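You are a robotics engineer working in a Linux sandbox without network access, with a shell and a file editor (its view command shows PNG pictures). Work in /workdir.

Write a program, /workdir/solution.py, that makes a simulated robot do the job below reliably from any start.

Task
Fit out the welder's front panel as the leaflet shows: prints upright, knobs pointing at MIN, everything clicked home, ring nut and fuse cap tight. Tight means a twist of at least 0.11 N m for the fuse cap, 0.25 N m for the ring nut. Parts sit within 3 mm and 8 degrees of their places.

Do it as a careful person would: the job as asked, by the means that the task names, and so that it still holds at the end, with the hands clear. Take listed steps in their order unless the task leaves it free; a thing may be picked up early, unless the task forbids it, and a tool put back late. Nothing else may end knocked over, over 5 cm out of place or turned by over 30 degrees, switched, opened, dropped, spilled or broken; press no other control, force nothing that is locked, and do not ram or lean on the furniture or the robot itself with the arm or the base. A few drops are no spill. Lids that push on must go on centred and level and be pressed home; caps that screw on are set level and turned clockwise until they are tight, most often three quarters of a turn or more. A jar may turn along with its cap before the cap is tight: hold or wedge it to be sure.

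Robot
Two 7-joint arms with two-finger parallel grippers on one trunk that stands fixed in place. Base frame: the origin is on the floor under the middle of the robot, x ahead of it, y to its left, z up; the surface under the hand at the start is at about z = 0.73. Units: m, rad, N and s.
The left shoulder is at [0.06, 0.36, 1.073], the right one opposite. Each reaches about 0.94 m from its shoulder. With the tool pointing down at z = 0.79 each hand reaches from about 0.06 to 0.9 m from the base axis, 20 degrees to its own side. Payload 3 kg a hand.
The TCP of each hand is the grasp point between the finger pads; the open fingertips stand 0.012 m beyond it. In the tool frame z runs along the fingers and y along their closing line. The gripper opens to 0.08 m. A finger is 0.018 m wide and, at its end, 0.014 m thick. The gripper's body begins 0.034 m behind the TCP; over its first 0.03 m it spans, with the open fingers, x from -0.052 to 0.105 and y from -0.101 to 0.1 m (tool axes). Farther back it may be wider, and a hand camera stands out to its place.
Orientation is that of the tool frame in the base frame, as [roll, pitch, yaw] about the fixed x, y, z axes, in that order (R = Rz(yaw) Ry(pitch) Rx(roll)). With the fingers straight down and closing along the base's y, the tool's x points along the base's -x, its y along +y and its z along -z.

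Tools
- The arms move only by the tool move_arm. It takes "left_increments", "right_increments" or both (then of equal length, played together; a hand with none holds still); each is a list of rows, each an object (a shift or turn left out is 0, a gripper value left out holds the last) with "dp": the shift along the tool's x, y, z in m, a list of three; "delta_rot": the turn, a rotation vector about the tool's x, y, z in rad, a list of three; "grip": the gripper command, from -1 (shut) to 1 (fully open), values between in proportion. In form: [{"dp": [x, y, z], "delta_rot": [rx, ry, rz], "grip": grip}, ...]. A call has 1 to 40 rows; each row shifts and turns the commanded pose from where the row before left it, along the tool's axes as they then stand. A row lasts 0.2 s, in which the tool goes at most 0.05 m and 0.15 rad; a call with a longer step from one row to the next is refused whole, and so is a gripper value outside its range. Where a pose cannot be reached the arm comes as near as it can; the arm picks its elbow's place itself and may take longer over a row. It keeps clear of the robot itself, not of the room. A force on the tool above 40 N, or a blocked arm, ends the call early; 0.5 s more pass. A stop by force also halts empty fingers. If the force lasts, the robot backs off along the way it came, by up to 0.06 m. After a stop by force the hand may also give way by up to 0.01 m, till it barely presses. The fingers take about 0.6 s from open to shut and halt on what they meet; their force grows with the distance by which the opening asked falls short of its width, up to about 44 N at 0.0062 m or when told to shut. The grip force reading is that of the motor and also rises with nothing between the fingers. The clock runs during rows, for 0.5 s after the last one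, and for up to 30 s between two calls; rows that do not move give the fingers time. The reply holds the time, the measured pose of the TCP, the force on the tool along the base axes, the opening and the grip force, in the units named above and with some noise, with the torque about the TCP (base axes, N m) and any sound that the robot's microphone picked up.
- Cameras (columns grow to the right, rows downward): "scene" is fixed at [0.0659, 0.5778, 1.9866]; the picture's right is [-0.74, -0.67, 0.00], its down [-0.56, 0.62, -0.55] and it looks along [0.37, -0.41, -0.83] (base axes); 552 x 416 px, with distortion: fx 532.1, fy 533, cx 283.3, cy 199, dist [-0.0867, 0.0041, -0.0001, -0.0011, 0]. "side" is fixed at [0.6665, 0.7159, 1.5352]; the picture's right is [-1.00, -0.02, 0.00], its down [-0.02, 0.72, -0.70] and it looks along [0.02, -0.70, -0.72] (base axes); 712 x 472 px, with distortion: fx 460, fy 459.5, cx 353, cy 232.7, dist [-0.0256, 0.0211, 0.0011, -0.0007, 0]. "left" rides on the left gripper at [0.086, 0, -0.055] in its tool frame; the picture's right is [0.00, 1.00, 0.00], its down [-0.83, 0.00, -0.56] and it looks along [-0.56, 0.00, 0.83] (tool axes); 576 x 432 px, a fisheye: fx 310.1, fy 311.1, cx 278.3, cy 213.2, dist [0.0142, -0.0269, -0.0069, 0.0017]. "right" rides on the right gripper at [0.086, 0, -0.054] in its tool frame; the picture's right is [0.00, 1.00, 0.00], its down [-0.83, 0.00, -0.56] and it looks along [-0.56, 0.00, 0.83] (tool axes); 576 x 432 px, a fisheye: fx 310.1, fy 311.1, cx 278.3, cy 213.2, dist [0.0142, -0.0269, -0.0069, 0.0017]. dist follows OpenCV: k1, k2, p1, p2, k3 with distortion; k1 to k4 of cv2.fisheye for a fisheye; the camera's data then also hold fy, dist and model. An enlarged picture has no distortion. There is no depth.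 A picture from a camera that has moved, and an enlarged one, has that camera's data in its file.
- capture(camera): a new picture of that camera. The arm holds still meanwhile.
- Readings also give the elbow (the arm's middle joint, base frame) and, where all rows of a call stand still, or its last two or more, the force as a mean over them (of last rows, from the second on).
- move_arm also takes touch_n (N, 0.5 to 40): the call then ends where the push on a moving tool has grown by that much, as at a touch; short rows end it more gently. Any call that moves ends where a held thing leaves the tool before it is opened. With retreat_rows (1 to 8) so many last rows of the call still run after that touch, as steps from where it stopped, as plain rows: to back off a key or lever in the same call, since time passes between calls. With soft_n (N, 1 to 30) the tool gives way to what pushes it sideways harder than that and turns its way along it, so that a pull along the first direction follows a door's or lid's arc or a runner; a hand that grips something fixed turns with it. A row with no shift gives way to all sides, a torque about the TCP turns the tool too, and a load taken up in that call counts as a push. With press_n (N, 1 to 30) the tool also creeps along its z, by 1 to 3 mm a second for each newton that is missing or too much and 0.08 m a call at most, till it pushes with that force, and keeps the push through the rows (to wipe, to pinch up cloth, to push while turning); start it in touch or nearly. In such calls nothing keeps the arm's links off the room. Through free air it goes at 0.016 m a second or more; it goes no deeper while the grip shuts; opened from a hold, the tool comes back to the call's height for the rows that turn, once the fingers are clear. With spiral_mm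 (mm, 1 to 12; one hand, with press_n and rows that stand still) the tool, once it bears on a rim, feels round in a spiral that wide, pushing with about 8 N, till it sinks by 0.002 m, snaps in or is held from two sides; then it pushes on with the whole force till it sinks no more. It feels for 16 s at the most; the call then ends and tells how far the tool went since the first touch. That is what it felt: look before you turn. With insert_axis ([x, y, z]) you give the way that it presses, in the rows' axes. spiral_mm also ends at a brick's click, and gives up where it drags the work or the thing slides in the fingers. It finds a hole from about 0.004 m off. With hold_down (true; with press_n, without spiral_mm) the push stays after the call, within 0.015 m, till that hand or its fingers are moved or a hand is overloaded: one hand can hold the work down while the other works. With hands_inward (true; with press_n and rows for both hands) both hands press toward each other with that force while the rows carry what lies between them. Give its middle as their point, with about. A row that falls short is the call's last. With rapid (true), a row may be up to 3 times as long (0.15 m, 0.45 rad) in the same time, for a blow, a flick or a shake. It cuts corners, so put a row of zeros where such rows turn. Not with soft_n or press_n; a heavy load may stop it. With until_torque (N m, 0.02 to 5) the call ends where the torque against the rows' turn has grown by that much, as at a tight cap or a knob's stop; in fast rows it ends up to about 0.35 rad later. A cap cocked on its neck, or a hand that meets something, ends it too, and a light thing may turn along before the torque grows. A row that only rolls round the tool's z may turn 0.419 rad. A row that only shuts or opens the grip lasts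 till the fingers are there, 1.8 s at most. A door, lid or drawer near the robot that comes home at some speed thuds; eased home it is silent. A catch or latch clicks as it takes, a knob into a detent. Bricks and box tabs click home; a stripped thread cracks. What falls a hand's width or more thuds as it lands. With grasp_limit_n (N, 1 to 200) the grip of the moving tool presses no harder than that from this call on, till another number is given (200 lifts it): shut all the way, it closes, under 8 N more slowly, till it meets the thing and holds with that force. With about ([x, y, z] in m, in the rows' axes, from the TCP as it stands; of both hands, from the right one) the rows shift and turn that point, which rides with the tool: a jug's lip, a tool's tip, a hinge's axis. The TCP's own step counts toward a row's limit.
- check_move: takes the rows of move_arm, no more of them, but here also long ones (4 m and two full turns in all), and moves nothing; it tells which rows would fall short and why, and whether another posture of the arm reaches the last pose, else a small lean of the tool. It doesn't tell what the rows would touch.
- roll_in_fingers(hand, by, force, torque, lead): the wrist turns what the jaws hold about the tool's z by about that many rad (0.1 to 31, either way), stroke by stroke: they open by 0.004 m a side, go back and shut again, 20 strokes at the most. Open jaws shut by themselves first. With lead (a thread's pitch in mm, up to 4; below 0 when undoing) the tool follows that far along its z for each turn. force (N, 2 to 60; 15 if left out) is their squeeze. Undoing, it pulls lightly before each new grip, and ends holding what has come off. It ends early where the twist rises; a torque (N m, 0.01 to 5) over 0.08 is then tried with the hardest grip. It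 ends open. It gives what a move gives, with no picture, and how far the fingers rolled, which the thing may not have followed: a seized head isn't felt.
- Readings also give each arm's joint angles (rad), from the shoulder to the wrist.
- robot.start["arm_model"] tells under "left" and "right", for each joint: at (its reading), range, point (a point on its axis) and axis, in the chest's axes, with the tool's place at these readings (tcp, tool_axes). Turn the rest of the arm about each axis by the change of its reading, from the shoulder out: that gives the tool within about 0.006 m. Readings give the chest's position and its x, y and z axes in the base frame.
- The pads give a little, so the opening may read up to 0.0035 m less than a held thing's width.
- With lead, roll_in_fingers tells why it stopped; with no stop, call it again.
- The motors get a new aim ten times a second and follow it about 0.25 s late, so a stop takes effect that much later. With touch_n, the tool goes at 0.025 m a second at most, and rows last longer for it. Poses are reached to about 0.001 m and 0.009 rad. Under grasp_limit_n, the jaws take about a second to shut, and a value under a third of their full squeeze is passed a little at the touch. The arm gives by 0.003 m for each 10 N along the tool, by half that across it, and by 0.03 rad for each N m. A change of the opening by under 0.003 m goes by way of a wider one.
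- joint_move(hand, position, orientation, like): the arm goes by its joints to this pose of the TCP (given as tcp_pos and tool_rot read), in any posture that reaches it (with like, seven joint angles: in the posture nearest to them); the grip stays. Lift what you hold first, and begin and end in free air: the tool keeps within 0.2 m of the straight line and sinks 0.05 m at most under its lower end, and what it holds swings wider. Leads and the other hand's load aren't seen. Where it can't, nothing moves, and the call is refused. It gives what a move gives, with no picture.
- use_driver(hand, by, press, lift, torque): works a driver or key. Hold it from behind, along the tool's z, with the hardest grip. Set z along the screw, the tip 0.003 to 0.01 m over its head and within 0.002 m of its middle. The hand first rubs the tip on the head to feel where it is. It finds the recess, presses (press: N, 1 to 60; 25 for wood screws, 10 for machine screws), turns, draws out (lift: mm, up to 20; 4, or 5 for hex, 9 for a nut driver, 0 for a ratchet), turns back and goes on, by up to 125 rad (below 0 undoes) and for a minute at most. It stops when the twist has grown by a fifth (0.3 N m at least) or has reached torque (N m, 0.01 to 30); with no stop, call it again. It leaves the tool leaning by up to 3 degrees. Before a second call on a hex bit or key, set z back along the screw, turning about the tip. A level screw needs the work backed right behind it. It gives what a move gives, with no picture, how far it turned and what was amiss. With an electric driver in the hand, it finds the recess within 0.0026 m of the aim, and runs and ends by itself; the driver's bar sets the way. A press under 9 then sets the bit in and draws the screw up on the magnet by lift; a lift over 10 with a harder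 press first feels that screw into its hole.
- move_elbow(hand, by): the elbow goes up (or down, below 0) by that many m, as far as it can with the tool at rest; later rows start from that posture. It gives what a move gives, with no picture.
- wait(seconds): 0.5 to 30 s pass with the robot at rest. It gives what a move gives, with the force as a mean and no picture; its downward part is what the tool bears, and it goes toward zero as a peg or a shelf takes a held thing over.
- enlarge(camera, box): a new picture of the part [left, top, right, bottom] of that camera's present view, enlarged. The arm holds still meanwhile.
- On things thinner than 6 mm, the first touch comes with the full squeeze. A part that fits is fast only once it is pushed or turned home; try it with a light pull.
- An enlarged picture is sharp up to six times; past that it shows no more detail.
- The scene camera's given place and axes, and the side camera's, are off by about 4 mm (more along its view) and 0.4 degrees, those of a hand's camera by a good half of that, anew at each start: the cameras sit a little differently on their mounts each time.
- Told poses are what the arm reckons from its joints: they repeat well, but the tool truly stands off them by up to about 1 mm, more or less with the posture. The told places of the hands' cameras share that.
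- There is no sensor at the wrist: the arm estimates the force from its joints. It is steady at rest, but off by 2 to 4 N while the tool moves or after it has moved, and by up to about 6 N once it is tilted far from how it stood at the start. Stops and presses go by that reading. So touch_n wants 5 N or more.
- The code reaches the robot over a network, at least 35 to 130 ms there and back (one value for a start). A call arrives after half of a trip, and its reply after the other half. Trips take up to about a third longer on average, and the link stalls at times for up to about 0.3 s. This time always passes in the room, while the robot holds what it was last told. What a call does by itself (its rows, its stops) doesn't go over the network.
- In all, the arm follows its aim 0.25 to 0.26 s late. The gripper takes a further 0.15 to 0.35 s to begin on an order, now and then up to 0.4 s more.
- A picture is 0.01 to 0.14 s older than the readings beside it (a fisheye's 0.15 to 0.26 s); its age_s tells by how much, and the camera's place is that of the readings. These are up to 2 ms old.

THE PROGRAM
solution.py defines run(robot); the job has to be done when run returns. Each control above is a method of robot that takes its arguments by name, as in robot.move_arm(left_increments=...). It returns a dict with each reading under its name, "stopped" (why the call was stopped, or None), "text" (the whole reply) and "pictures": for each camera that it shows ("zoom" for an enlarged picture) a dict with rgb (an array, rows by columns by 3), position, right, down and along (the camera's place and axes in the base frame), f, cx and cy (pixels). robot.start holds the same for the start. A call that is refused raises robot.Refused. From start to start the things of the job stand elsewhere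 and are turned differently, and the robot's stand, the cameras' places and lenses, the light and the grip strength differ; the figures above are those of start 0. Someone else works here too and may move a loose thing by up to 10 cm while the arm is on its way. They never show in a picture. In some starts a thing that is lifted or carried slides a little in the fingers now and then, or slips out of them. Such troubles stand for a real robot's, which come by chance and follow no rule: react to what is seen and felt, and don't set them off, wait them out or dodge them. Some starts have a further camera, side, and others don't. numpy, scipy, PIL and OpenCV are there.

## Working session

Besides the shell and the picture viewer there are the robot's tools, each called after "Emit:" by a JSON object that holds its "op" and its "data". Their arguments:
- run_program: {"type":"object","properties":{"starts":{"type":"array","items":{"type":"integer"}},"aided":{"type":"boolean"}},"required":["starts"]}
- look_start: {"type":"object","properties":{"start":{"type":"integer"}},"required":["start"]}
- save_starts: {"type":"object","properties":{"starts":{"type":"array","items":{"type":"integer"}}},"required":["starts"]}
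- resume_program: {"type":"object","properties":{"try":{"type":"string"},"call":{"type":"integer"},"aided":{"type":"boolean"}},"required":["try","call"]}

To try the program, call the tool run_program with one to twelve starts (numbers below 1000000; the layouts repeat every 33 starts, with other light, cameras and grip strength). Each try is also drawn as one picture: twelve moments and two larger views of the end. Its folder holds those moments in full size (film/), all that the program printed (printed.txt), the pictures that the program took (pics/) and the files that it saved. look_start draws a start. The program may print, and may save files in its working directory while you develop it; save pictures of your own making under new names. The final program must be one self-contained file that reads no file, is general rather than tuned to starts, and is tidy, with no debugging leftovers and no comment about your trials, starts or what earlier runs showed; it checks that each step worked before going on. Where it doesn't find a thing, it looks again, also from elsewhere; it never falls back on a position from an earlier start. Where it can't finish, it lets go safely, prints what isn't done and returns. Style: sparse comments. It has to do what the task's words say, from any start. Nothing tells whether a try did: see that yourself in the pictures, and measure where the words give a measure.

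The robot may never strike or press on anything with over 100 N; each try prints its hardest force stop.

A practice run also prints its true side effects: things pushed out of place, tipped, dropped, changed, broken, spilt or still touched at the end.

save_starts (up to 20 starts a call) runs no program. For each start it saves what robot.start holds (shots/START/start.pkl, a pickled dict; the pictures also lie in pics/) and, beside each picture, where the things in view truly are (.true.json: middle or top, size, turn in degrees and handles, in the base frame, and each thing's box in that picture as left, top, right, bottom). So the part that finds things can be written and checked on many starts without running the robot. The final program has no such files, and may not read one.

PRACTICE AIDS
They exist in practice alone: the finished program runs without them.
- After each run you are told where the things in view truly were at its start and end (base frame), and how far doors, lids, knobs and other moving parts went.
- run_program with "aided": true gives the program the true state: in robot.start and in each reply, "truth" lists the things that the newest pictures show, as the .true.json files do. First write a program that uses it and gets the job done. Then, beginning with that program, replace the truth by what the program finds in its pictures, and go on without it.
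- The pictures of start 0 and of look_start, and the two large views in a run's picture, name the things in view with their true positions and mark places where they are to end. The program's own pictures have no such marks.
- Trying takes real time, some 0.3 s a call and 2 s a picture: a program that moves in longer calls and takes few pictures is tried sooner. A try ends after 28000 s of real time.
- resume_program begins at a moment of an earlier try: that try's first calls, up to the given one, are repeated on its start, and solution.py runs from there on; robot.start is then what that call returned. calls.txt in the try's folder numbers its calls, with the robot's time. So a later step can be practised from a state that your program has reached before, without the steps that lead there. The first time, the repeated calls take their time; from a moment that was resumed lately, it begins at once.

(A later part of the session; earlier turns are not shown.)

```bash
cd /workdir; cat src/b_view.py src/c_bench.py
```

```text
# ---------------------------------------------------------------- pictures

MAT_HUES = np.array([-0.34, -0.07])
MAT, BOARD, PANEL_FACE = np.array([[0, 0, 0], [0.55, 0.32, 0], [-0.1, 0.18, 0.33]])


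def likeness(tones, tone, spread):
    return np.exp(-((tones[..., 1] - tone[1]) ** 2 + (tones[..., 2] - tone[2]) ** 2) / spread ** 2)


def corners(x, y, z):
    return np.array([[a, b, c] for a in x for b in y for c in z], float)


def finger_blocks(opening):
    """Convex pieces of the two fingers, as corner points in the tool frame."""
    blocks = []
    for side in (-1, 1):
        def level(z, half_width, inner, outer):
            return corners((-half_width, half_width), side * (opening / 2 / MM + np.array([inner, outer])), (z,))
        blocks.append(np.vstack([level(12, 9, 0, 12), level(-7, 9.5, 0, 17)]) * MM)
        blocks.append(np.vstack([level(-5, 10, 3, 17), level(-24, 11, 5, 27), level(-36, 11, -2, 28)]) * MM)
    return blocks


class View:
    """One picture with the place of its camera."""

    def __init__(self, picture, arm):
        self.arm, self.tool, self.opening = arm, arm.pose, arm.opening
        self.rgb = np.ascontiguousarray(picture["rgb"], np.uint8)
        self.told = camera_frame(picture)
        self.focal = np.array([picture["f"], picture.get("fy", picture["f"])])
        self.centre = np.array([picture["cx"], picture["cy"]]) - 0.4
        self.fisheye = picture["dist"] if picture.get("model") == "fisheye" else None
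        self.place(arm.correction)
        self.valid = self.unobstructed()
        self.tones = self.balanced()
        self.changed = np.zeros(self.valid.shape, np.float32)

    def place(self, correction):
        self.pose = self.told @ frame(correction[:3], turn(correction[3:]))
        self.position = self.pose[:3, 3]

    def project(self, points):
        local = (np.asarray(points) - self.position) @ self.pose[:3, :3]
        return lens_pixels(local, self.focal, self.centre, self.fisheye)

    def rays(self, pixels):
        flat = (np.asarray(pixels, float) - self.centre) / self.focal
        depth = np.ones(flat.shape[:-1] + (1,))
        if self.fisheye is not None:
            seen = angle = np.linalg.norm(flat, axis=-1, keepdims=True) + 1e-9
            for _ in range(5):
                angle = seen / fisheye_stretch(angle, self.fisheye)
            flat, depth = flat / seen * np.sin(angle), np.cos(angle)
        return np.concatenate([flat, depth], -1) @ self.pose[:3, :3].T

    def on_level(self, pixels, z):
        rays = self.rays(pixels)
        return self.position + rays * ((z - self.position[2]) / np.minimum(rays[..., 2:], -1e-3))

    def unobstructed(self):
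        height, width = self.rgb.shape[:2]
        valid = np.ones((height, width), np.uint8)
        if self.fisheye is not None:
            rows, columns = np.ogrid[:height, :width]
            valid[np.hypot(columns - self.centre[0], rows - self.centre[1]) > 305] = 0
        palm = [corners((0.01, 0.028), (y, y + 0.02), (-0.05, -0.034)) for y in np.arange(-0.1, 0.09, 0.02)]
        for block in finger_blocks(self.opening) + palm:
            pixels = np.clip(self.project(apply(self.tool, block)), -3000, 3000)
            cv2.fillConvexPoly(valid, cv2.convexHull(pixels.astype(np.int32)), 0)
        margin = 2 * int(self.focal[0] * 0.012) + 1
        return cv2.erode(valid, np.ones((margin, margin), np.uint8)) if self.fisheye is not None else valid

    def balanced(self):
        """Brightness and two hues (log scale), relative to the bench mat."""
        logs = np.log(cv2.GaussianBlur(self.rgb.astype(np.float32), (0, 0), 0.7) + 10)
        tones = np.dstack([logs.mean(2), logs[..., 0] - logs[..., 1], logs[..., 2] - logs[..., 1]])
        sample = tones[::3, ::3][self.valid[::3, ::3] > 0]
        if self.fisheye is not None:
            mat = np.linalg.norm(sample[:, 1:] - MAT_HUES, axis=1) < 0.18
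            if mat.mean() > 0.2:
                self.arm.mat_tones.append(np.median(sample[mat], 0))
        usual, *hues = np.median(self.arm.mat_tones or [np.r_[np.median(sample[:, 0]), MAT_HUES]], 0)
        levels = [sample[np.linalg.norm(sample[:, 1:] - hues - tone[1:], axis=1) < 0.06, 0] - tone[0]
                  for tone in (MAT, BOARD, PANEL_FACE)]
        levels = np.concatenate(levels)
        level = np.clip(np.median(levels) if len(levels) > 0.05 * len(sample) else usual, usual - 0.25, usual + 0.4)
        return tones - np.float32([level, *hues])

    def compare(self, earlier):
        """Notes what looks different from an earlier view from the same place."""
        points = self.on_level(np.dstack(np.indices(self.valid.shape)[::-1]), TABLE_Z + 0.03)
        before, seen = earlier.resample(earlier.tones, points)
        low, high = (limit(before, np.ones((3, 3), np.uint8)) for limit in (cv2.erode, cv2.dilate))
        excess = np.maximum(low - self.tones, self.tones - high) / np.float32([0.3, 0.14, 0.14])
        self.changed = np.clip(2 * excess.max(2) - 0.6, 0, 1) * seen

    def resample(self, image, points):
        """The image's values at a grid of points, and where they are in view."""
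        pixels = self.project(points).astype(np.float32)
        values = cv2.remap(image, pixels[..., 0], pixels[..., 1], cv2.INTER_LINEAR)
        return values, cv2.remap(self.valid, pixels[..., 0], pixels[..., 1], cv2.INTER_NEAREST) > 0


def fisheye_stretch(angle, k):
    square = angle * angle
    return 1 + square * (k[0] + square * (k[1] + square * (k[2] + square * k[3])))


def lens_pixels(local, focal, centre, fisheye):
    if fisheye is None:
        return centre + focal * local[..., :2] / np.maximum(local[..., 2:], 1e-3)
    radius = np.linalg.norm(local[..., :2], axis=-1, keepdims=True) + 1e-9
    angle = np.minimum(np.arctan2(radius, local[..., 2:]), 1.3)
    return centre + focal * local[..., :2] / radius * angle * fisheye_stretch(angle, fisheye)


class Grid:
    """A level raster over the table: rows run along x, columns along y."""

    def __init__(self, x, y, cell):
        self.origin, self.cell = np.array([x[0], y[0]]), cell
        self.shape = round((x[1] - x[0]) / cell), round((y[1] - y[0]) / cell)

    def points(self, z):
        rows, columns = np.indices(self.shape)
        return self.at(np.stack([rows, columns], -1), z)

    def at(self, cells, z):
        xy = self.origin + np.asarray(cells) * self.cell
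        return np.concatenate([xy, np.full(xy.shape[:-1] + (1,), z)], -1)

    def cells(self, points):
        return (np.asarray(points)[..., :2] - self.origin) / self.cell

    def fill(self, image, points, value):
        outline = cv2.convexHull(np.round(self.cells(points)[:, ::-1] * 16).astype(np.int32))
        cv2.fillConvexPoly(image, outline, value, shift=4)


# ---------------------------------------------------------------- the panel and the bench

PANEL_Z, BOARD_Z = TABLE_Z + 0.041, TABLE_Z + 0.024
# The panel's prints in its own frame (x right, y up, mm): middle of the ink, width, height.
PRINTS = np.array([
    (-87.86, 90.12, 38, 9), (-17.83, 90.11, 33, 9), (47.92, 89.82, 25, 9), (99.37, 90.21, 39, 8),
    (-87.47, 36.03, 49, 8), (-18.48, 36.14, 56, 7), (48, 16, 22, 22), (100, 16, 22, 22),
    (46.58, -1.87, 37, 8), (99.26, -1.71, 26, 9), (104.15, -77.92, 30, 9), (32.03, -95.68, 39, 8),
    (-48, -92, 13, 13), (-100, -92, 13, 4), (-107.23, -18.73, 15, 7), (-37.29, -18.76, 15, 7),
    (-69.69, -18.75, 16, 6), (0.47, -18.76, 16, 6)])
BENCH = Grid((0.2, 1.2), (-0.9, 0.8), 2 * MM)


def disc_kernel(diameter, cell=BENCH.cell):
    size = int(round(diameter / cell)) | 1
    return cv2.getStructuringElement(cv2.MORPH_ELLIPSE, (size, size))


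def opened(mask, diameter):
    return cv2.morphologyEx(mask.astype(np.uint8), cv2.MORPH_OPEN, disc_kernel(diameter)) > 0


def grown(mask, margin):
    return cv2.dilate(mask.astype(np.uint8), disc_kernel(2 * margin)) > 0


def ink(view, points, cell):
    """Bright thin strokes as they lie on a plane."""
    grey, seen = view.resample(view.rgb.max(2).astype(np.float32), points)
    size = int(6 * MM / cell) | 1
    return cv2.morphologyEx(grey, cv2.MORPH_TOPHAT, np.ones((size, size), np.uint8)), seen


def print_pattern(points):
    """Where the panel has ink, at points in its frame."""
    pattern = np.zeros(points.shape[:-1], np.float32)
    for x, y, width, height in PRINTS * MM:
        dx, dy = np.abs(points[..., 0] - x), np.abs(points[..., 1] - y)
        ring = width == height > 20 * MM
        pattern[np.abs(np.hypot(dx, dy) - 9 * MM) < 2 * MM if ring else (dx < width / 2) & (dy < height / 2)] = 1
    return pattern


def blend(views, grid, z, measure):
    """The mean of measure(view, points) over the views, the steeper ones counting more."""
    points = grid.points(z)
    total, weights = np.zeros(grid.shape), np.full(grid.shape, 1e-9)
    for view in views:
        values, seen = measure(view, points)
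        rays = view.position - points
        weight = seen * (rays[..., 2] / np.linalg.norm(rays, axis=-1)) ** 6
        total += weight * values
        weights += weight
    return (total / weights).astype(np.float32)


def like(tone, spread):
    def measure(view, points):
        tones, seen = view.resample(view.tones, points)
        return likeness(tones, tone, spread), seen
    return measure


def find_panel(views):
    """The panel's pose from its pattern of prints, or None."""
    face = cv2.blur(blend(views, BENCH, PANEL_Z, like(PANEL_FACE, 0.2)), (9, 9))
    strokes = blend(views, BENCH, PANEL_Z, lambda view, points: ink(view, points, BENCH.cell))
    strokes = cv2.GaussianBlur(np.sqrt(strokes) * np.minimum(face * 4, 1), (0, 0), 1)
    window = Grid((-0.17, 0.17), (-0.17, 0.17), BENCH.cell)
    best = (0.3, None)
    for yaw in np.arange(-180, 180, 2) * DEG:
        local = window.points(0) @ yawed(yaw)
        inside = (np.abs(local[..., 0]) < 0.13) & (np.abs(local[..., 1]) < 0.103)
        pattern = cv2.GaussianBlur(print_pattern(local), (0, 0), 1)
        pattern = (pattern - pattern[inside].mean()) * inside
        scores = cv2.matchTemplate(strokes, pattern, cv2.TM_CCORR) / np.abs(pattern).sum()
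        _, score, _, (column, row) = cv2.minMaxLoc(scores)
        if score > best[0]:
            best = score, frame(BENCH.at((row, column), PANEL_Z) - [*window.origin, 0], yawed(yaw))
    return best[1]


def print_sightings(view, panel):
    """The prints that a view shows clearly: their points on the panel, and their pixels."""
    grid = Grid((-0.15, 0.15), (-0.12, 0.12), 0.5 * MM)
    local = grid.points(0)
    strokes, seen = ink(view, apply(panel, local), grid.cell)
    strokes *= seen
    pattern = print_pattern(local)[24:-24, 24:-24]
    scores = cv2.matchTemplate(np.sqrt(strokes), pattern - pattern.mean(), cv2.TM_CCORR)
    shift = np.array(cv2.minMaxLoc(scores)[3][::-1]) - 24
    points, pixels = [], []
    for x, y, width, height in PRINTS * MM:
        middle = grid.cells((x, y)) + shift
        for _ in range(2):
            low, high = (np.round(middle + side * (np.array([width, height]) / 2 + 2 * MM) / grid.cell).astype(int)
                         for side in (-1, 1))
            window = slice(max(low[0], 0), high[0] + 1), slice(max(low[1], 0), high[1] + 1)
            bright = np.percentile(strokes[window], 95)
            if not seen[window].all() or bright < 15:
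                break
            middle = ndimage.center_of_mass(np.clip(strokes[window] / bright - 0.3, 0, 0.5)) + np.maximum(low, 0)
        else:
            if np.linalg.norm(middle - shift - grid.cells((x, y))) * grid.cell < 3 * MM:
                points.append((x, y, 0))
                pixels.append(view.project(apply(panel, grid.at(middle, 0))))
    return np.array(points), np.array(pixels)


def calibrate(views, panel):
    """Fits the hand cameras' mounts and the panel's pose to the prints.

    Returns the panel's pose and its pose as each arm reckons places; None if the prints are not clear."""
    hands = {view.arm.name: view.arm for view in views}
    for _ in range(2):
        sightings = [(view, *print_sightings(view, panel)) for view in views]
        sightings = [s for s in sightings if len(s[1]) >= 6]
        if {s[0].arm.name for s in sightings} != set(HANDS):
            return None, None

        def panels(x):
            common = frame(panel[:3, 3] + x[:3], yawed(x[3]) @ panel[:3, :3])
            return common, {"left": shifted(common, x[4:7]), "right": shifted(common, -x[4:7])}

        def misfit(x):
            common, own = panels(x)
            mounts, wobbles = dict(zip(HANDS, x[7:19].reshape(2, 6))), x[19:].reshape(-1, 6)
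            errors = [[(common[2, 3] - PANEL_Z) / (0.5 * MM)], x[4:7] / (0.4 * MM),
                      x[7:19] / np.tile([3 * MM] * 3 + [0.004] * 3, 2),
                      (wobbles / ([0.3 * MM] * 3 + [0.001] * 3)).ravel()]
            for (view, points, pixels), wobble in zip(sightings, wobbles):
                view.place(mounts[view.arm.name] + wobble)
                off = (view.project(apply(own[view.arm.name], points)) - pixels).ravel() / 0.25
                errors.append(off / (1 + off ** 2 / 4) ** 0.25)
            return np.concatenate(errors)

        start = np.zeros(19 + 6 * len(sightings))
        start[7:19] = np.concatenate([hands[name].correction for name in HANDS])
        fit = least_squares(misfit, start, x_scale=MM, max_nfev=15)
        panel, own = panels(fit.x)
        for name, mount in zip(HANDS, fit.x[7:19].reshape(2, 6)):
            hands[name].correction = mount
        for view in views:
            view.place(view.arm.correction)
    DEBUG['cal'] = fit, sightings #DEV
    return panel, own


def mat_seen(views):
    """Cells of the bench where some view shows bare mat."""
    points = BENCH.points(TABLE_Z)
    best = np.zeros(BENCH.shape, np.float32)
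    for view in views:
        values, seen = like(MAT, 0.14)(view, points)
        best = np.maximum(best, values * seen)
    return opened(best > 0.5, 10 * MM)


def mat_extent(mat):
    """The near, far, right and left limits of the mat; there may be walls beyond them."""
    broad = opened(mat, 40 * MM)
    rows, columns = np.nonzero(broad.sum(1) > 40)[0], np.nonzero(broad.sum(0) > 40)[0]
    if not len(rows) or not len(columns):
        raise Trouble("the bench is not in view")
    (near, right, _), (far, left, _) = BENCH.at([(rows[0], columns[0]), (rows[-1], columns[-1])], 0)
    return near, far, right, left


def heights_of(parts):
    tops = np.zeros(BENCH.shape, np.float32)
    bodies = [apply(part.pose, body) for part in parts for body in part.shape.bodies]
    for body in sorted(bodies, key=lambda body: body[:, 2].max()):
        BENCH.fill(tops, body, body[:, 2].max())
    return tops


class Bench:
    """Heights of everything but the loose parts."""

    def __init__(self, views, panel):
        points = BENCH.points(TABLE_Z)
        mat = mat_seen(views)
        self.pose, self.taken = panel, np.zeros(BENCH.shape, bool)
        self.near, self.far, self.right, self.left = mat_extent(mat)
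        self.inside = ((points[..., :2] > (self.near + 0.02, self.right + 0.015))
                       & (points[..., :2] < (self.far - 0.03, self.left - 0.015))).all(-1)
        local = np.abs(apply(inverse(panel), points)[..., :2]) / MM
        self.jig = (local < (158, 118)).all(-1)
        self.panel = (local < (135, 105)).all(-1)
        self.boards = self.find_boards(views, (local < (520, 260)).all(-1) & ~self.jig)
        self.floor = np.full(BENCH.shape, TABLE_Z, np.float32)
        self.floor[self.jig] = TABLE_Z + 7 * MM
        self.floor[(local < (145, 103)).all(-1)] = PANEL_Z - 5 * MM
        self.floor[self.panel] = PANEL_Z
        self.floor[self.boards] = BOARD_Z
        for x, y, radius, height in PANEL_FITTINGS:
            BENCH.fill(self.floor, apply(panel, (disc(2 * radius, 0) + (x, y, 0)) * MM), PANEL_Z + height * MM)

        covered = ~mat & ~grown(self.jig | self.boards, 14 * MM)
        covered |= ~opened(~covered, 30 * MM) & ~grown(self.jig | self.boards, 60 * MM)
        self.foreign = ndimage.binary_opening(covered, np.ones((35, 35)))
        behind = self.foreign & (points[..., 0] > panel[0, 3] + 0.125)
        self.floor[self.foreign] = TABLE_Z + 50 * MM
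        # A tent card rises steeply from its front edge.
        rise = np.cumsum(behind, 0) * BENCH.cell * 3.0
        self.floor[behind] = TABLE_Z + np.clip(rise, 0.01, 0.275)[behind]
        self.floor[(points[..., 0] > self.far + 0.01) | (points[..., 1] < self.right - 0.005)] = 2.0

    def add(self, part):
        """Counts a mounted part among the fixed things."""
        tops = heights_of([part])
        self.floor = np.maximum(self.floor, tops)
        self.taken |= grown(tops > 0, 4 * MM)

    def height(self, points, heights=None):
        heights = self.floor if heights is None else heights
        cells = np.round(BENCH.cells(points)).astype(int)
        return heights[np.clip(cells[..., 0], 0, BENCH.shape[0] - 1), np.clip(cells[..., 1], 0, BENCH.shape[1] - 1)]

    def in_sight(self, points, eye):
        rays = eye - points
        rays /= np.linalg.norm(rays, axis=-1, keepdims=True)
        clear = np.ones(points.shape[:-1], bool)
        for distance in (0.004, 0.012, 0.022, 0.035, 0.08, 0.15):
            passing = points + rays * distance
            clear &= passing[..., 2] > self.height(passing) - 2 * MM
        return clear

    def find_boards(self, views, region):
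        beige = blend(views, BENCH, BOARD_Z, like(BOARD, 0.07)) > 0.4
        labels, count = ndimage.label(opened(ndimage.binary_fill_holes(beige & region), 24 * MM))
        boards = np.zeros(BENCH.shape, np.uint8)
        for label in range(1, count + 1):
            cells = np.argwhere(labels == label)
            box = cv2.minAreaRect(cells.astype(np.float32))
            if len(cells) * BENCH.cell ** 2 > 0.03 and max(box[1]) * BENCH.cell < 0.24:
                BENCH.fill(boards, BENCH.at(cv2.boxPoints(box), 0), 1)
        return boards > 0


def disc(diameter, z, count=20):
    angles = np.arange(count) * 2 * math.pi / count
    return np.column_stack([np.cos(angles) * diameter / 2, np.sin(angles) * diameter / 2, np.full(count, z)])


# What stands up from the panel: x, y, radius, height (mm).
PANEL_FITTINGS = [(32, -60, 20, 10), (104, -56, 11, 8), (-88, 4, 6, 14), (-18, 4, 6, 14),
                  (-141, 41, 10, 6), (141, 41, 10, 6), (-141, -26, 10, 6), (141, -26, 10, 6)]
```

```bash
cd /workdir; cat src/d_parts.py
```

```text
# ---------------------------------------------------------------- the parts

NEUTRAL = np.array([0.29, 0.11])
# Tone (brightness, two hues), and its spread in brightness, in saturation and across it.
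MATERIALS = {
    "black": ((-0.72, 0.24, 0.09), (0.36, 0.10, 0.05)),
    "shade": ((-0.80, 0.08, 0.04), (0.42, 0.13, 0.05)),
    "white": ((0.60, 0.31, 0.09), (0.28, 0.06, 0.06)),
    "cream": ((0.35, 0.35, -0.08), (0.35, 0.07, 0.07)),
    "steel": ((0.10, 0.20, 0.06), (0.48, 0.11, 0.06)),
    "grey": ((0.15, 0.27, 0.14), (0.26, 0.04, 0.04)),
    "brass": ((-0.15, 0.48, -0.58), (0.40, 0.26, 0.10)),
    "red": ((-0.27, 1.17, 0.12), (0.28, 0.30, 0.08)),
    "blue": ((-0.15, -0.06, 0.67), (0.26, 0.20, 0.10)),
    "green": ((-0.20, -0.52, -0.45), (0.26, 0.22, 0.08)),
    "yellow": ((0.12, 0.52, -0.88), (0.25, 0.30, 0.08)),
    "orange": ((-0.08, 0.83, -0.48), (0.30, 0.15, 0.08)),
}


def oblong(width, depth, z, x=0.0, y=0.0):
    return np.array([(x + a * width / 2, y + b * depth / 2, z) for a, b in ((1, 1), (-1, 1), (-1, -1), (1, -1))])


def stroke(x0, y0, x1, y1, width, z):
    along = np.array([x1 - x0, y1 - y0, 0.0])
    across = np.cross((0, 0, 1), along) / np.linalg.norm(along) * width / 2
    start = np.array([x0, y0, z])
    return np.array([start - across, start + along - across, start + along + across, start + across])


def solid(material, *outlines, marks=()):
    """A convex body with flat marks on it; a mark's corners run anticlockwise as seen from outside."""
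    return material, np.vstack(outlines), marks


def drum(material, diameter, bottom, top, chamfer=0.0, marks=()):
    foot = [disc(diameter - 2 * chamfer, bottom)] if chamfer else []
    return solid(material, *foot, disc(diameter, bottom + chamfer), disc(diameter, top), marks=marks)


class Shape:
    """A part as a stack of convex bodies, in mm from the middle of its foot, its print along y."""

    def __init__(self, *solids, square=False, turned=False):
        self.parts, self.square, self.turned = solids, square, turned or square
        self.materials = sorted(({s[0] for s in solids} | {m[0] for s in solids for m in s[2]}) - {"any"})
        self.colour = next(name for name in [*reversed(MATERIALS), "gleam"] if name in self.materials)
        label = {name: i + 1 for i, name in enumerate(self.materials)} | {"any": 0}
        chunks, self.solids = [], []

        def keep(points):
            first = sum(map(len, chunks))
            chunks.append(points * MM)
            return slice(first, first + len(points))

        for material, points, marks in solids:
            faces = [(label[name], keep(p), np.cross(p[1] - p[0], p[2] - p[1]), p[0] * MM) for name, p in marks]
            self.solids.append((label[material], keep(points), points[:, 2].min() * MM, faces))
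        self.points = np.vstack(chunks)
        self.bodies = [self.points[span] for _, span, _, _ in self.solids]
        self.hull = np.vstack(self.bodies)
        self.middle = np.array([0, 0, (self.hull[:, 2].min() + self.hull[:, 2].max()) / 2])
        self.radius = np.linalg.norm(self.hull - self.middle, axis=1).max()
        self.foot = self.hull[:, 2].min()

    def head(self):
        """What shows of the part when its stem is in a hole."""
        return Shape(*self.parts[1:], square=self.square, turned=self.turned) if self.parts[1:] else self

    def draw(self, labels, pixels, eye):
        """Paints the materials as seen from eye (in the part's frame)."""
        pixels = (pixels * 16).astype(np.int32)
        below = [s for s in self.solids if s[2] < eye[2]]
        for label, span, _, faces in self.solids[:len(below) - 1 if below else None:-1] + below:
            cv2.fillConvexPoly(labels, cv2.convexHull(pixels[span]), label, shift=4)
            for mark, outline, normal, point in faces:
                if normal @ (eye - point) > 0:
                    cv2.fillConvexPoly(labels, pixels[outline], mark, shift=4)


def meter(colour):
    face = [(colour, oblong(45, 21, 24, y=2.5)), ("white", oblong(45, 4.2, 24, y=-11)),
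            ("any", oblong(21.5, 9.4, 24, -5.3, 2.6)), ("any", oblong(7, 9.4, 24, 13.7, 2.6))]
    return Shape(solid("black", oblong(42, 23, 0), oblong(44.4, 25.6, 1.5), oblong(44.4, 25.6, 17)),
                 solid("black", oblong(49, 30, 17), oblong(49, 30, 22), oblong(46, 27, 23.8), marks=face),
                 square=True)


def rocker(colour):
    def sloped(points):
        return points + np.outer(points[:, 1], (0, 0, 0.173))

    signs = [("ink", stroke(0, 2, 0, 10, 1, 27.3)), ("ink", disc(6.6, 27.3, 12) - (0, 7, 0)),
             (colour, disc(4.6, 27.3, 12) - (0, 7, 0))]
    return Shape(solid("black", oblong(18.6, 25.6, 0), oblong(21, 28, 1.5), oblong(21, 28, 17)),
                 solid("black", oblong(24.6, 31.6, 17), oblong(24.6, 31.6, 22.5), oblong(22.6, 29.6, 24)),
                 solid(colour, oblong(18.8, 26, 24), sloped(oblong(18.8, 26, 27.25)),
                       marks=[(name, sloped(points)) for name, points in signs]),
                 square=True)


def lens(colour):
    return Shape(drum("shade", 12, 0, 17, 1.2), drum("steel", 16.5, 17, 23.5),
                 solid(colour, disc(14, 23.5), disc(13.5, 27), disc(10, 30)))


def terminal(colour):
    socket = [("brass", disc(18, 30)), ("any", disc(10, 30))]
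    return Shape(drum(colour, 22, 0, 17, 1.2), drum(colour, 31.4, 17, 30, marks=socket))


def knob(colour):
    side = np.array([(12, -1.1, 3.5), (12, 1.1, 3.5), (12, 1.1, 19), (12, -1.1, 19)])
    pointer = [("white", points @ yawed(225 * DEG).T) for points in (stroke(1, 0, 12, 0, 2.2, 19.2), side)]
    return Shape(drum("black", 28.6, 0, 3),
                 drum("black", 23.6, 3, 18.3, marks=[(colour, disc(20.6, 18.8)), *pointer]), turned=True)


def connector():
    holes = [("black", disc(d, 36, 12) + (x, y, 0))
             for x, y, d in ((0, 3.4, 8.5), (0, -8.2, 4), (-8, -4.7, 2.4), (8, -4.7, 2.4))]
    return Shape(drum("brass", 23, 0, 18, 1.2), drum("brass", 35.6, 18, 22),
                 drum("brass", 25.8, 22, 36, marks=holes), turned=True)


def fuse_cap():
    letters = [(-7.1, -2, -7.1, 2), (-7.1, 1.7, -4.4, 1.7), (-7.1, 0, -4.6, 0), (-3.4, -1.2, -3.4, 2),
               (-0.7, -1.2, -0.7, 2), (-3.1, -1.7, -1, -1.7), (0.6, 1.7, 3, 1.7), (0.5, 0.9, 3.2, -0.8),
               (0.4, -1.7, 3, -1.7), (4.5, -2, 4.5, 2), (4.5, 1.7, 7.3, 1.7), (4.5, 0, 7.1, 0), (4.5, -1.7, 7.4, -1.7)]
    return Shape(solid("black", disc(22.4, 0), disc(22.4, 21.8), disc(20, 23),
                       marks=[("ink", stroke(*line, 0.5, 23)) for line in letters]), turned=True)


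BUSH = Shape(drum("orange", 31, 0, 15, 1.2), drum("orange", 38.4, 15, 22, marks=[("any", disc(24, 22))]))
NUT = Shape(drum("black", 51.6, 0, 22, marks=[("any", disc(28, 22)), ("any", disc(41, 0)[::-1])]))
FUSE = Shape(drum("steel", 6, 0, 6), drum("cream", 5.4, 6, 26), drum("steel", 6, 26, 32))
FUSE_IN_HOLE = Shape(drum("gap", 7.8, 20, 20.1), drum("any", 5.8, 20.1, 30.5), drum("gleam", 5.8, 30.5, 32))
FUSE_IN_HOLDER = Shape(drum("any", 5.4, 21, 26), drum("steel", 6, 26, 32))


class Part:
    def __init__(self, name, shape, hole, seat, entry, tip, clicks=False, thread=None):
        """hole: x, y on the panel; seat, entry: its foot's height over the panel when pushed in and when
        it first meets the hole; tip: how far up it the fingertips hold it (all mm).
        thread: its lead (mm), how far it screws down (mm) and the twist to give it (N m)."""
        self.name, self.shape, self.clicks, self.thread = name, shape, clicks, thread
        self.head = FUSE_IN_HOLE if shape is FUSE else shape.head()
        self.hole, self.seat, self.entry, self.tip = np.array(hole) * MM, seat * MM, entry * MM, tip * MM
        self.pose, self.guess, self.last_seen, self.mounted = None, None, None, False

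    @property
    def middle(self):
        return apply(self.pose, self.shape.middle)

    def twin_of(self, other):
        """Whether the two differ in colour only."""
        return np.array_equal(self.shape.hull, other.shape.hull)

    def target(self, panel):
        return panel @ frame([*self.hole, self.seat])


def leaflet_steps():
    return [
        Part("volt meter", meter("red"), (-88, 66), -17, 0, 18.2, clicks=True),
        Part("amp meter", meter("blue"), (-18, 66), -17, 0, 18.2, clicks=True),
        Part("gas rocker", rocker("grey"), (48, 66), -17, 0, 18.2, clicks=True),
        Part("power rocker", rocker("red"), (100, 66), -17, 0, 18.2, clicks=True),
        Part("ready lens", lens("green"), (48, 16), -17, 0, 18.2, clicks=True),
        Part("overheat lens", lens("yellow"), (100, 16), -17, 0, 18.2, clicks=True),
        Part("insulating bush", BUSH, (32, -60), -5, 10, 16),
        Part("torch connector", connector(), (32, -60), -1, 17, 24),
        Part("ring nut", NUT, (32, -60), 8.3, 24, 8, thread=(2, 5.3, 0.35)),
        Part("fuse", FUSE, (104, -56), -13, 8, 23.5),
        Part("fuse cap", fuse_cap(), (104, -56), 4.5, 19, 10, thread=(1, 3, 0.16)),
        Part("plus terminal", terminal("red"), (-48, -66), -17, 0, 19, clicks=True),
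        Part("minus terminal", terminal("black"), (-100, -66), -17, 0, 19, clicks=True),
        Part("voltage knob", knob("red"), (-88, 4), 2, 14, 6, clicks=True),
        Part("speed knob", knob("blue"), (-18, 4), 2, 14, 6, clicks=True),
    ]


# ---------------------------------------------------------------- fitting shapes to pictures

def material_density(tones, material):
    tone, spread = MATERIALS[material]
    hue = np.array(tone[1:]) - NEUTRAL
    x, y = hue / (np.linalg.norm(hue) + 1e-9)
    axes = np.float32([[1, 0, 0], [0, x, -y], [0, y, x]]) / np.float32(spread)
    distance = np.square((tones - np.float32(tone)) @ axes).sum(-1)
    return np.exp(-distance / 2) / np.float32(15.75 * np.prod(spread))


def surround_density(tones, surround):
    """How common each pixel's tone is round about, in full light or in shadow."""
    step, low, size = np.array([0.12, 0.04, 0.04]), np.array([-2.2, -1.2, -1.8]), (32, 80, 80)
    bins = np.clip(((tones - low) / step).astype(int), 0, np.array(size) - 1)
    index = np.ravel_multi_index(tuple(np.moveaxis(bins, -1, 0)), size)
    counts = np.bincount(index[surround], minlength=np.prod(size)).reshape(size).astype(np.float32)
    counts[:-2] += 0.25 * counts[2:] + 0
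    counts[:-4] += 0.10 * counts[4:]
    density = ndimage.gaussian_filter(counts, 0.9, truncate=3) / (counts.sum() + 1) / np.prod(step)
    return density.ravel()[index].astype(np.float32)


class Patch:
    """What one view shows round a place, laid on a plane through it, as evidence for each material."""

    def __init__(self, view, plane, reach, cell, bench=None):
        self.cell, self.half, self.local = cell, round(reach / cell), inverse(plane)
        self.eye, self.camera = view.position, apply(self.local, view.position)
        offsets = (np.indices((2 * self.half + 1,) * 2)[::-1] - self.half) * cell
        points = apply(plane, np.dstack([*offsets, 0 * offsets[0]]))
        shrink = cell * view.focal[0] / np.linalg.norm(self.camera)
        tones = cv2.GaussianBlur(view.tones, (0, 0), 0.4 * shrink) if shrink > 1.5 else view.tones
        self.tones, self.seen = view.resample(tones, points)
        self.surround = surround_density(self.tones, self.seen & (np.hypot(*offsets) > 0.8 * reach))
        if bench is not None:
            rays = self.eye - points
            share = ((plane[:3, 3] - points) * rays).sum(-1) / np.square(rays).sum(-1)
            self.seen &= bench.in_sight(points + rays * share[..., None], self.eye)
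        self.maps, self.stacks = {}, {}

    def evidence(self, material):
        if material not in self.maps:
            if material == "ink":
                level = self.tones[..., 0]
                value = np.clip((level - cv2.GaussianBlur(level, (0, 0), 1.2 * MM / self.cell)) * 40, -2, 6)
            elif material in ("gap", "gleam"):
                # A hole is darker than the board round it, and bright metal is bluer.
                board = self.tones[self.seen & (likeness(self.tones, BOARD, 0.1) > 0.5)]
                level, _, blue = np.moveaxis(self.tones - (np.median(board, 0) if len(board) else BOARD), -1, 0)
                value = np.clip(-level / 0.07 - 2.5 if material == "gap" else
                                np.minimum(blue / 0.022 - 2.5, level / 0.1 + 4), -2, 2)
            else:
                ratio = (material_density(self.tones, material) + 0.05) / (self.surround + 0.1)
                value = np.clip(np.log(ratio), -2, 2)
            self.maps[material] = (value * self.seen * (self.cell / MM) ** 2 / 2).astype(np.float32)
        return self.maps[material]

    def render(self, shape, pose):
        points = apply(self.local @ pose, shape.points)
        stretch = self.camera[2] / np.maximum(self.camera[2] - points[:, 2:], 0.01)
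        pixels = (self.camera[:2] + (points[:, :2] - self.camera[:2]) * stretch) / self.cell + self.half
        labels = np.zeros(self.seen.shape, np.uint8)
        shape.draw(labels, pixels, (self.eye - pose[:3, 3]) @ pose[:3, :3])
        return labels

    def score(self, shape, pose):
        """The area (mm2) that agrees with the shape, less the area that disagrees."""
        if shape not in self.stacks:
            maps = [self.evidence(name) for name in shape.materials]
            self.stacks[shape] = np.concatenate([0 * maps[0], *maps]).ravel()
        labels = self.render(shape, pose).ravel()
        inside = np.flatnonzero(labels)
        return float(self.stacks[shape][labels[inside] * np.intp(labels.size) + inside].sum())

    def area(self, shape, pose):
        return np.count_nonzero(self.render(shape, pose) * self.seen) * (self.cell / MM) ** 2

    def bare(self, shape, pose):
        """The share of the shape's outline in which the mat or a board shows."""
        tones = self.tones[(self.render(shape, pose) > 0) & self.seen]
        ground = np.maximum(likeness(tones, MAT, 0.09), likeness(tones, BOARD, 0.05) * (tones[:, 0] > 0))
        return np.count_nonzero(ground > 0.5) / max(len(tones), 100 * (MM / self.cell) ** 2)

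    def scores_around(self, shape, pose, span):
        """The score for every shift along the plane by up to span cells."""
        labels = self.render(shape, pose)[span:-span, span:-span]
        scores = np.zeros((2 * span + 1,) * 2, np.float32)
        for label, name in enumerate(shape.materials, 1):
            mask = np.uint8(labels == label)
            x, y, width, height = cv2.boundingRect(mask)
            if width and name != "ink":
                window = self.evidence(name)[y:y + height + 2 * span, x:x + width + 2 * span]
                scores += cv2.matchTemplate(window, np.float32(mask[y:y + height, x:x + width]), cv2.TM_CCORR)
        return scores

    def ink_score(self, shape, pose):
        """The score and the area of the shape's print, which may be shifted a little."""
        span = round(1.4 * MM / self.cell)
        mask = np.uint8(self.render(shape, pose) == shape.materials.index("ink") + 1)[span:-span, span:-span]
        x, y, width, height = cv2.boundingRect(mask)
        if not width:
            return 0, 0
        window = self.evidence("ink")[y:y + height + 2 * span, x:x + width + 2 * span]
        scores = cv2.matchTemplate(window, np.float32(mask[y:y + height, x:x + width]), cv2.TM_CCORR)
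        return scores.max(), np.count_nonzero(mask * self.seen[span:-span, span:-span]) * (self.cell / MM) ** 2

    def colour_score(self, shape, pose):
        """The score and the area of the shape's most telling material alone."""
        mask = self.render(shape, pose) == shape.materials.index(shape.colour) + 1
        return self.evidence(shape.colour)[mask].sum(), np.count_nonzero(mask & self.seen) * (self.cell / MM) ** 2


def total_score(patches, shape, pose):
    return sum(patch.score(shape, pose) for patch in patches) / len(patches)


def agreement(patches, shape, pose):
    """From -1 to 1: how well the pictures bear the pose out."""
    area = sum(patch.area(shape, pose) for patch in patches) / len(patches)
    return total_score(patches, shape, pose) / max(area, 20)


def nudged(shape, pose, change):
    """The pose shifted by change[:3] and turned by change[3:] about the shape's middle."""
    middle = apply(pose, shape.middle)
    rotation = turn(change[3:]) @ pose[:3, :3]
    return frame(middle + change[:3] - rotation @ shape.middle, rotation)


def refine(patches, shape, pose, freedoms, steps, penalty=lambda pose: 0.0):
    """Climbs to the best pose along the freedoms (rows of shift and turn), with ever smaller steps."""
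    freedoms = np.array(freedoms, float) * ([1] * 3 + [1.5 / shape.radius] * 3)

    def cost(x):
        trial = nudged(shape, pose, x @ freedoms)
        return penalty(trial) - total_score(patches, shape, trial)

    for step in steps:
        simplex = np.vstack([np.zeros(len(freedoms)), np.eye(len(freedoms)) * step])
        options = {"initial_simplex": simplex - simplex.mean(0), "xatol": step / 12, "fatol": 1e9, "maxfev": 220}
        result = minimize(cost, simplex[0], method="Nelder-Mead", options=options)
        if result.fun < cost(simplex[0]):
            pose = nudged(shape, pose, result.x @ freedoms)
    return pose


def freedoms_of(shape, pose, upright):
    spin = [np.r_[0, 0, 0, pose[:3, 2]]] if shape.turned else []
    if upright:
        return [*np.eye(6)[:2], *spin]
    return [*np.eye(6)[:3], np.r_[0, 0, 0, pose[:3, 0]], np.r_[0, 0, 0, pose[:3, 1]], *spin]


def best_spin(patches, shape, pose):
    if not shape.turned:
        return pose
    spins = (0, math.pi) if shape.square else np.arange(0, 360, 6) * DEG
    poses = [pose @ frame(rotation=yawed(angle)) for angle in spins]
    if "ink" in shape.materials and not shape.square:
        return max(poses, key=lambda spun: sum(patch.ink_score(shape, spun)[0] for patch in patches))
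    return max(poses, key=lambda spun: total_score(patches, shape, spun))


def attitudes(shape, lying):
    """Rotations in which the shape may rest, for a first search."""
    if not lying:
        return [yawed(a * DEG) for a in range(0, 360, 15 if shape.square else 360)]
    spins = (0, 90, 180, 270) if shape.square else (0,)
    tilts = (20, 82) if shape.square else (25, 55, 80, 105, 130, 155)
    leaning = [yawed(a * DEG) @ turn([t * DEG, 0, 0]) @ yawed(s * DEG)
               for a in range(0, 360, 24) for t in tilts for s in spins]
    return leaning + [r @ DOWN for r in attitudes(shape, False)]


def resting(shape, rotation, xy, floor):
    lowest = (shape.hull @ rotation[2]).min()
    return frame(np.r_[xy - (rotation @ shape.middle)[:2], floor - lowest], rotation)


def search(patches, shape, xy, floor, lying, span=10 * MM):
    """Resting poses near xy, the likeliest first. The patches lie on one level plane."""
    cell = patches[0].cell
    cells, found = round(span / cell), []
    for rotation in attitudes(shape, lying):
        pose = resting(shape, rotation, xy, floor)
        _, score, _, place = cv2.minMaxLoc(sum(p.scores_around(shape, pose, cells) for p in patches))
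        found.append((score, shifted(pose, np.r_[(np.array(place) - cells) * cell, 0])))
    return [pose for _, pose in sorted(found, key=lambda f: -f[0])]
```

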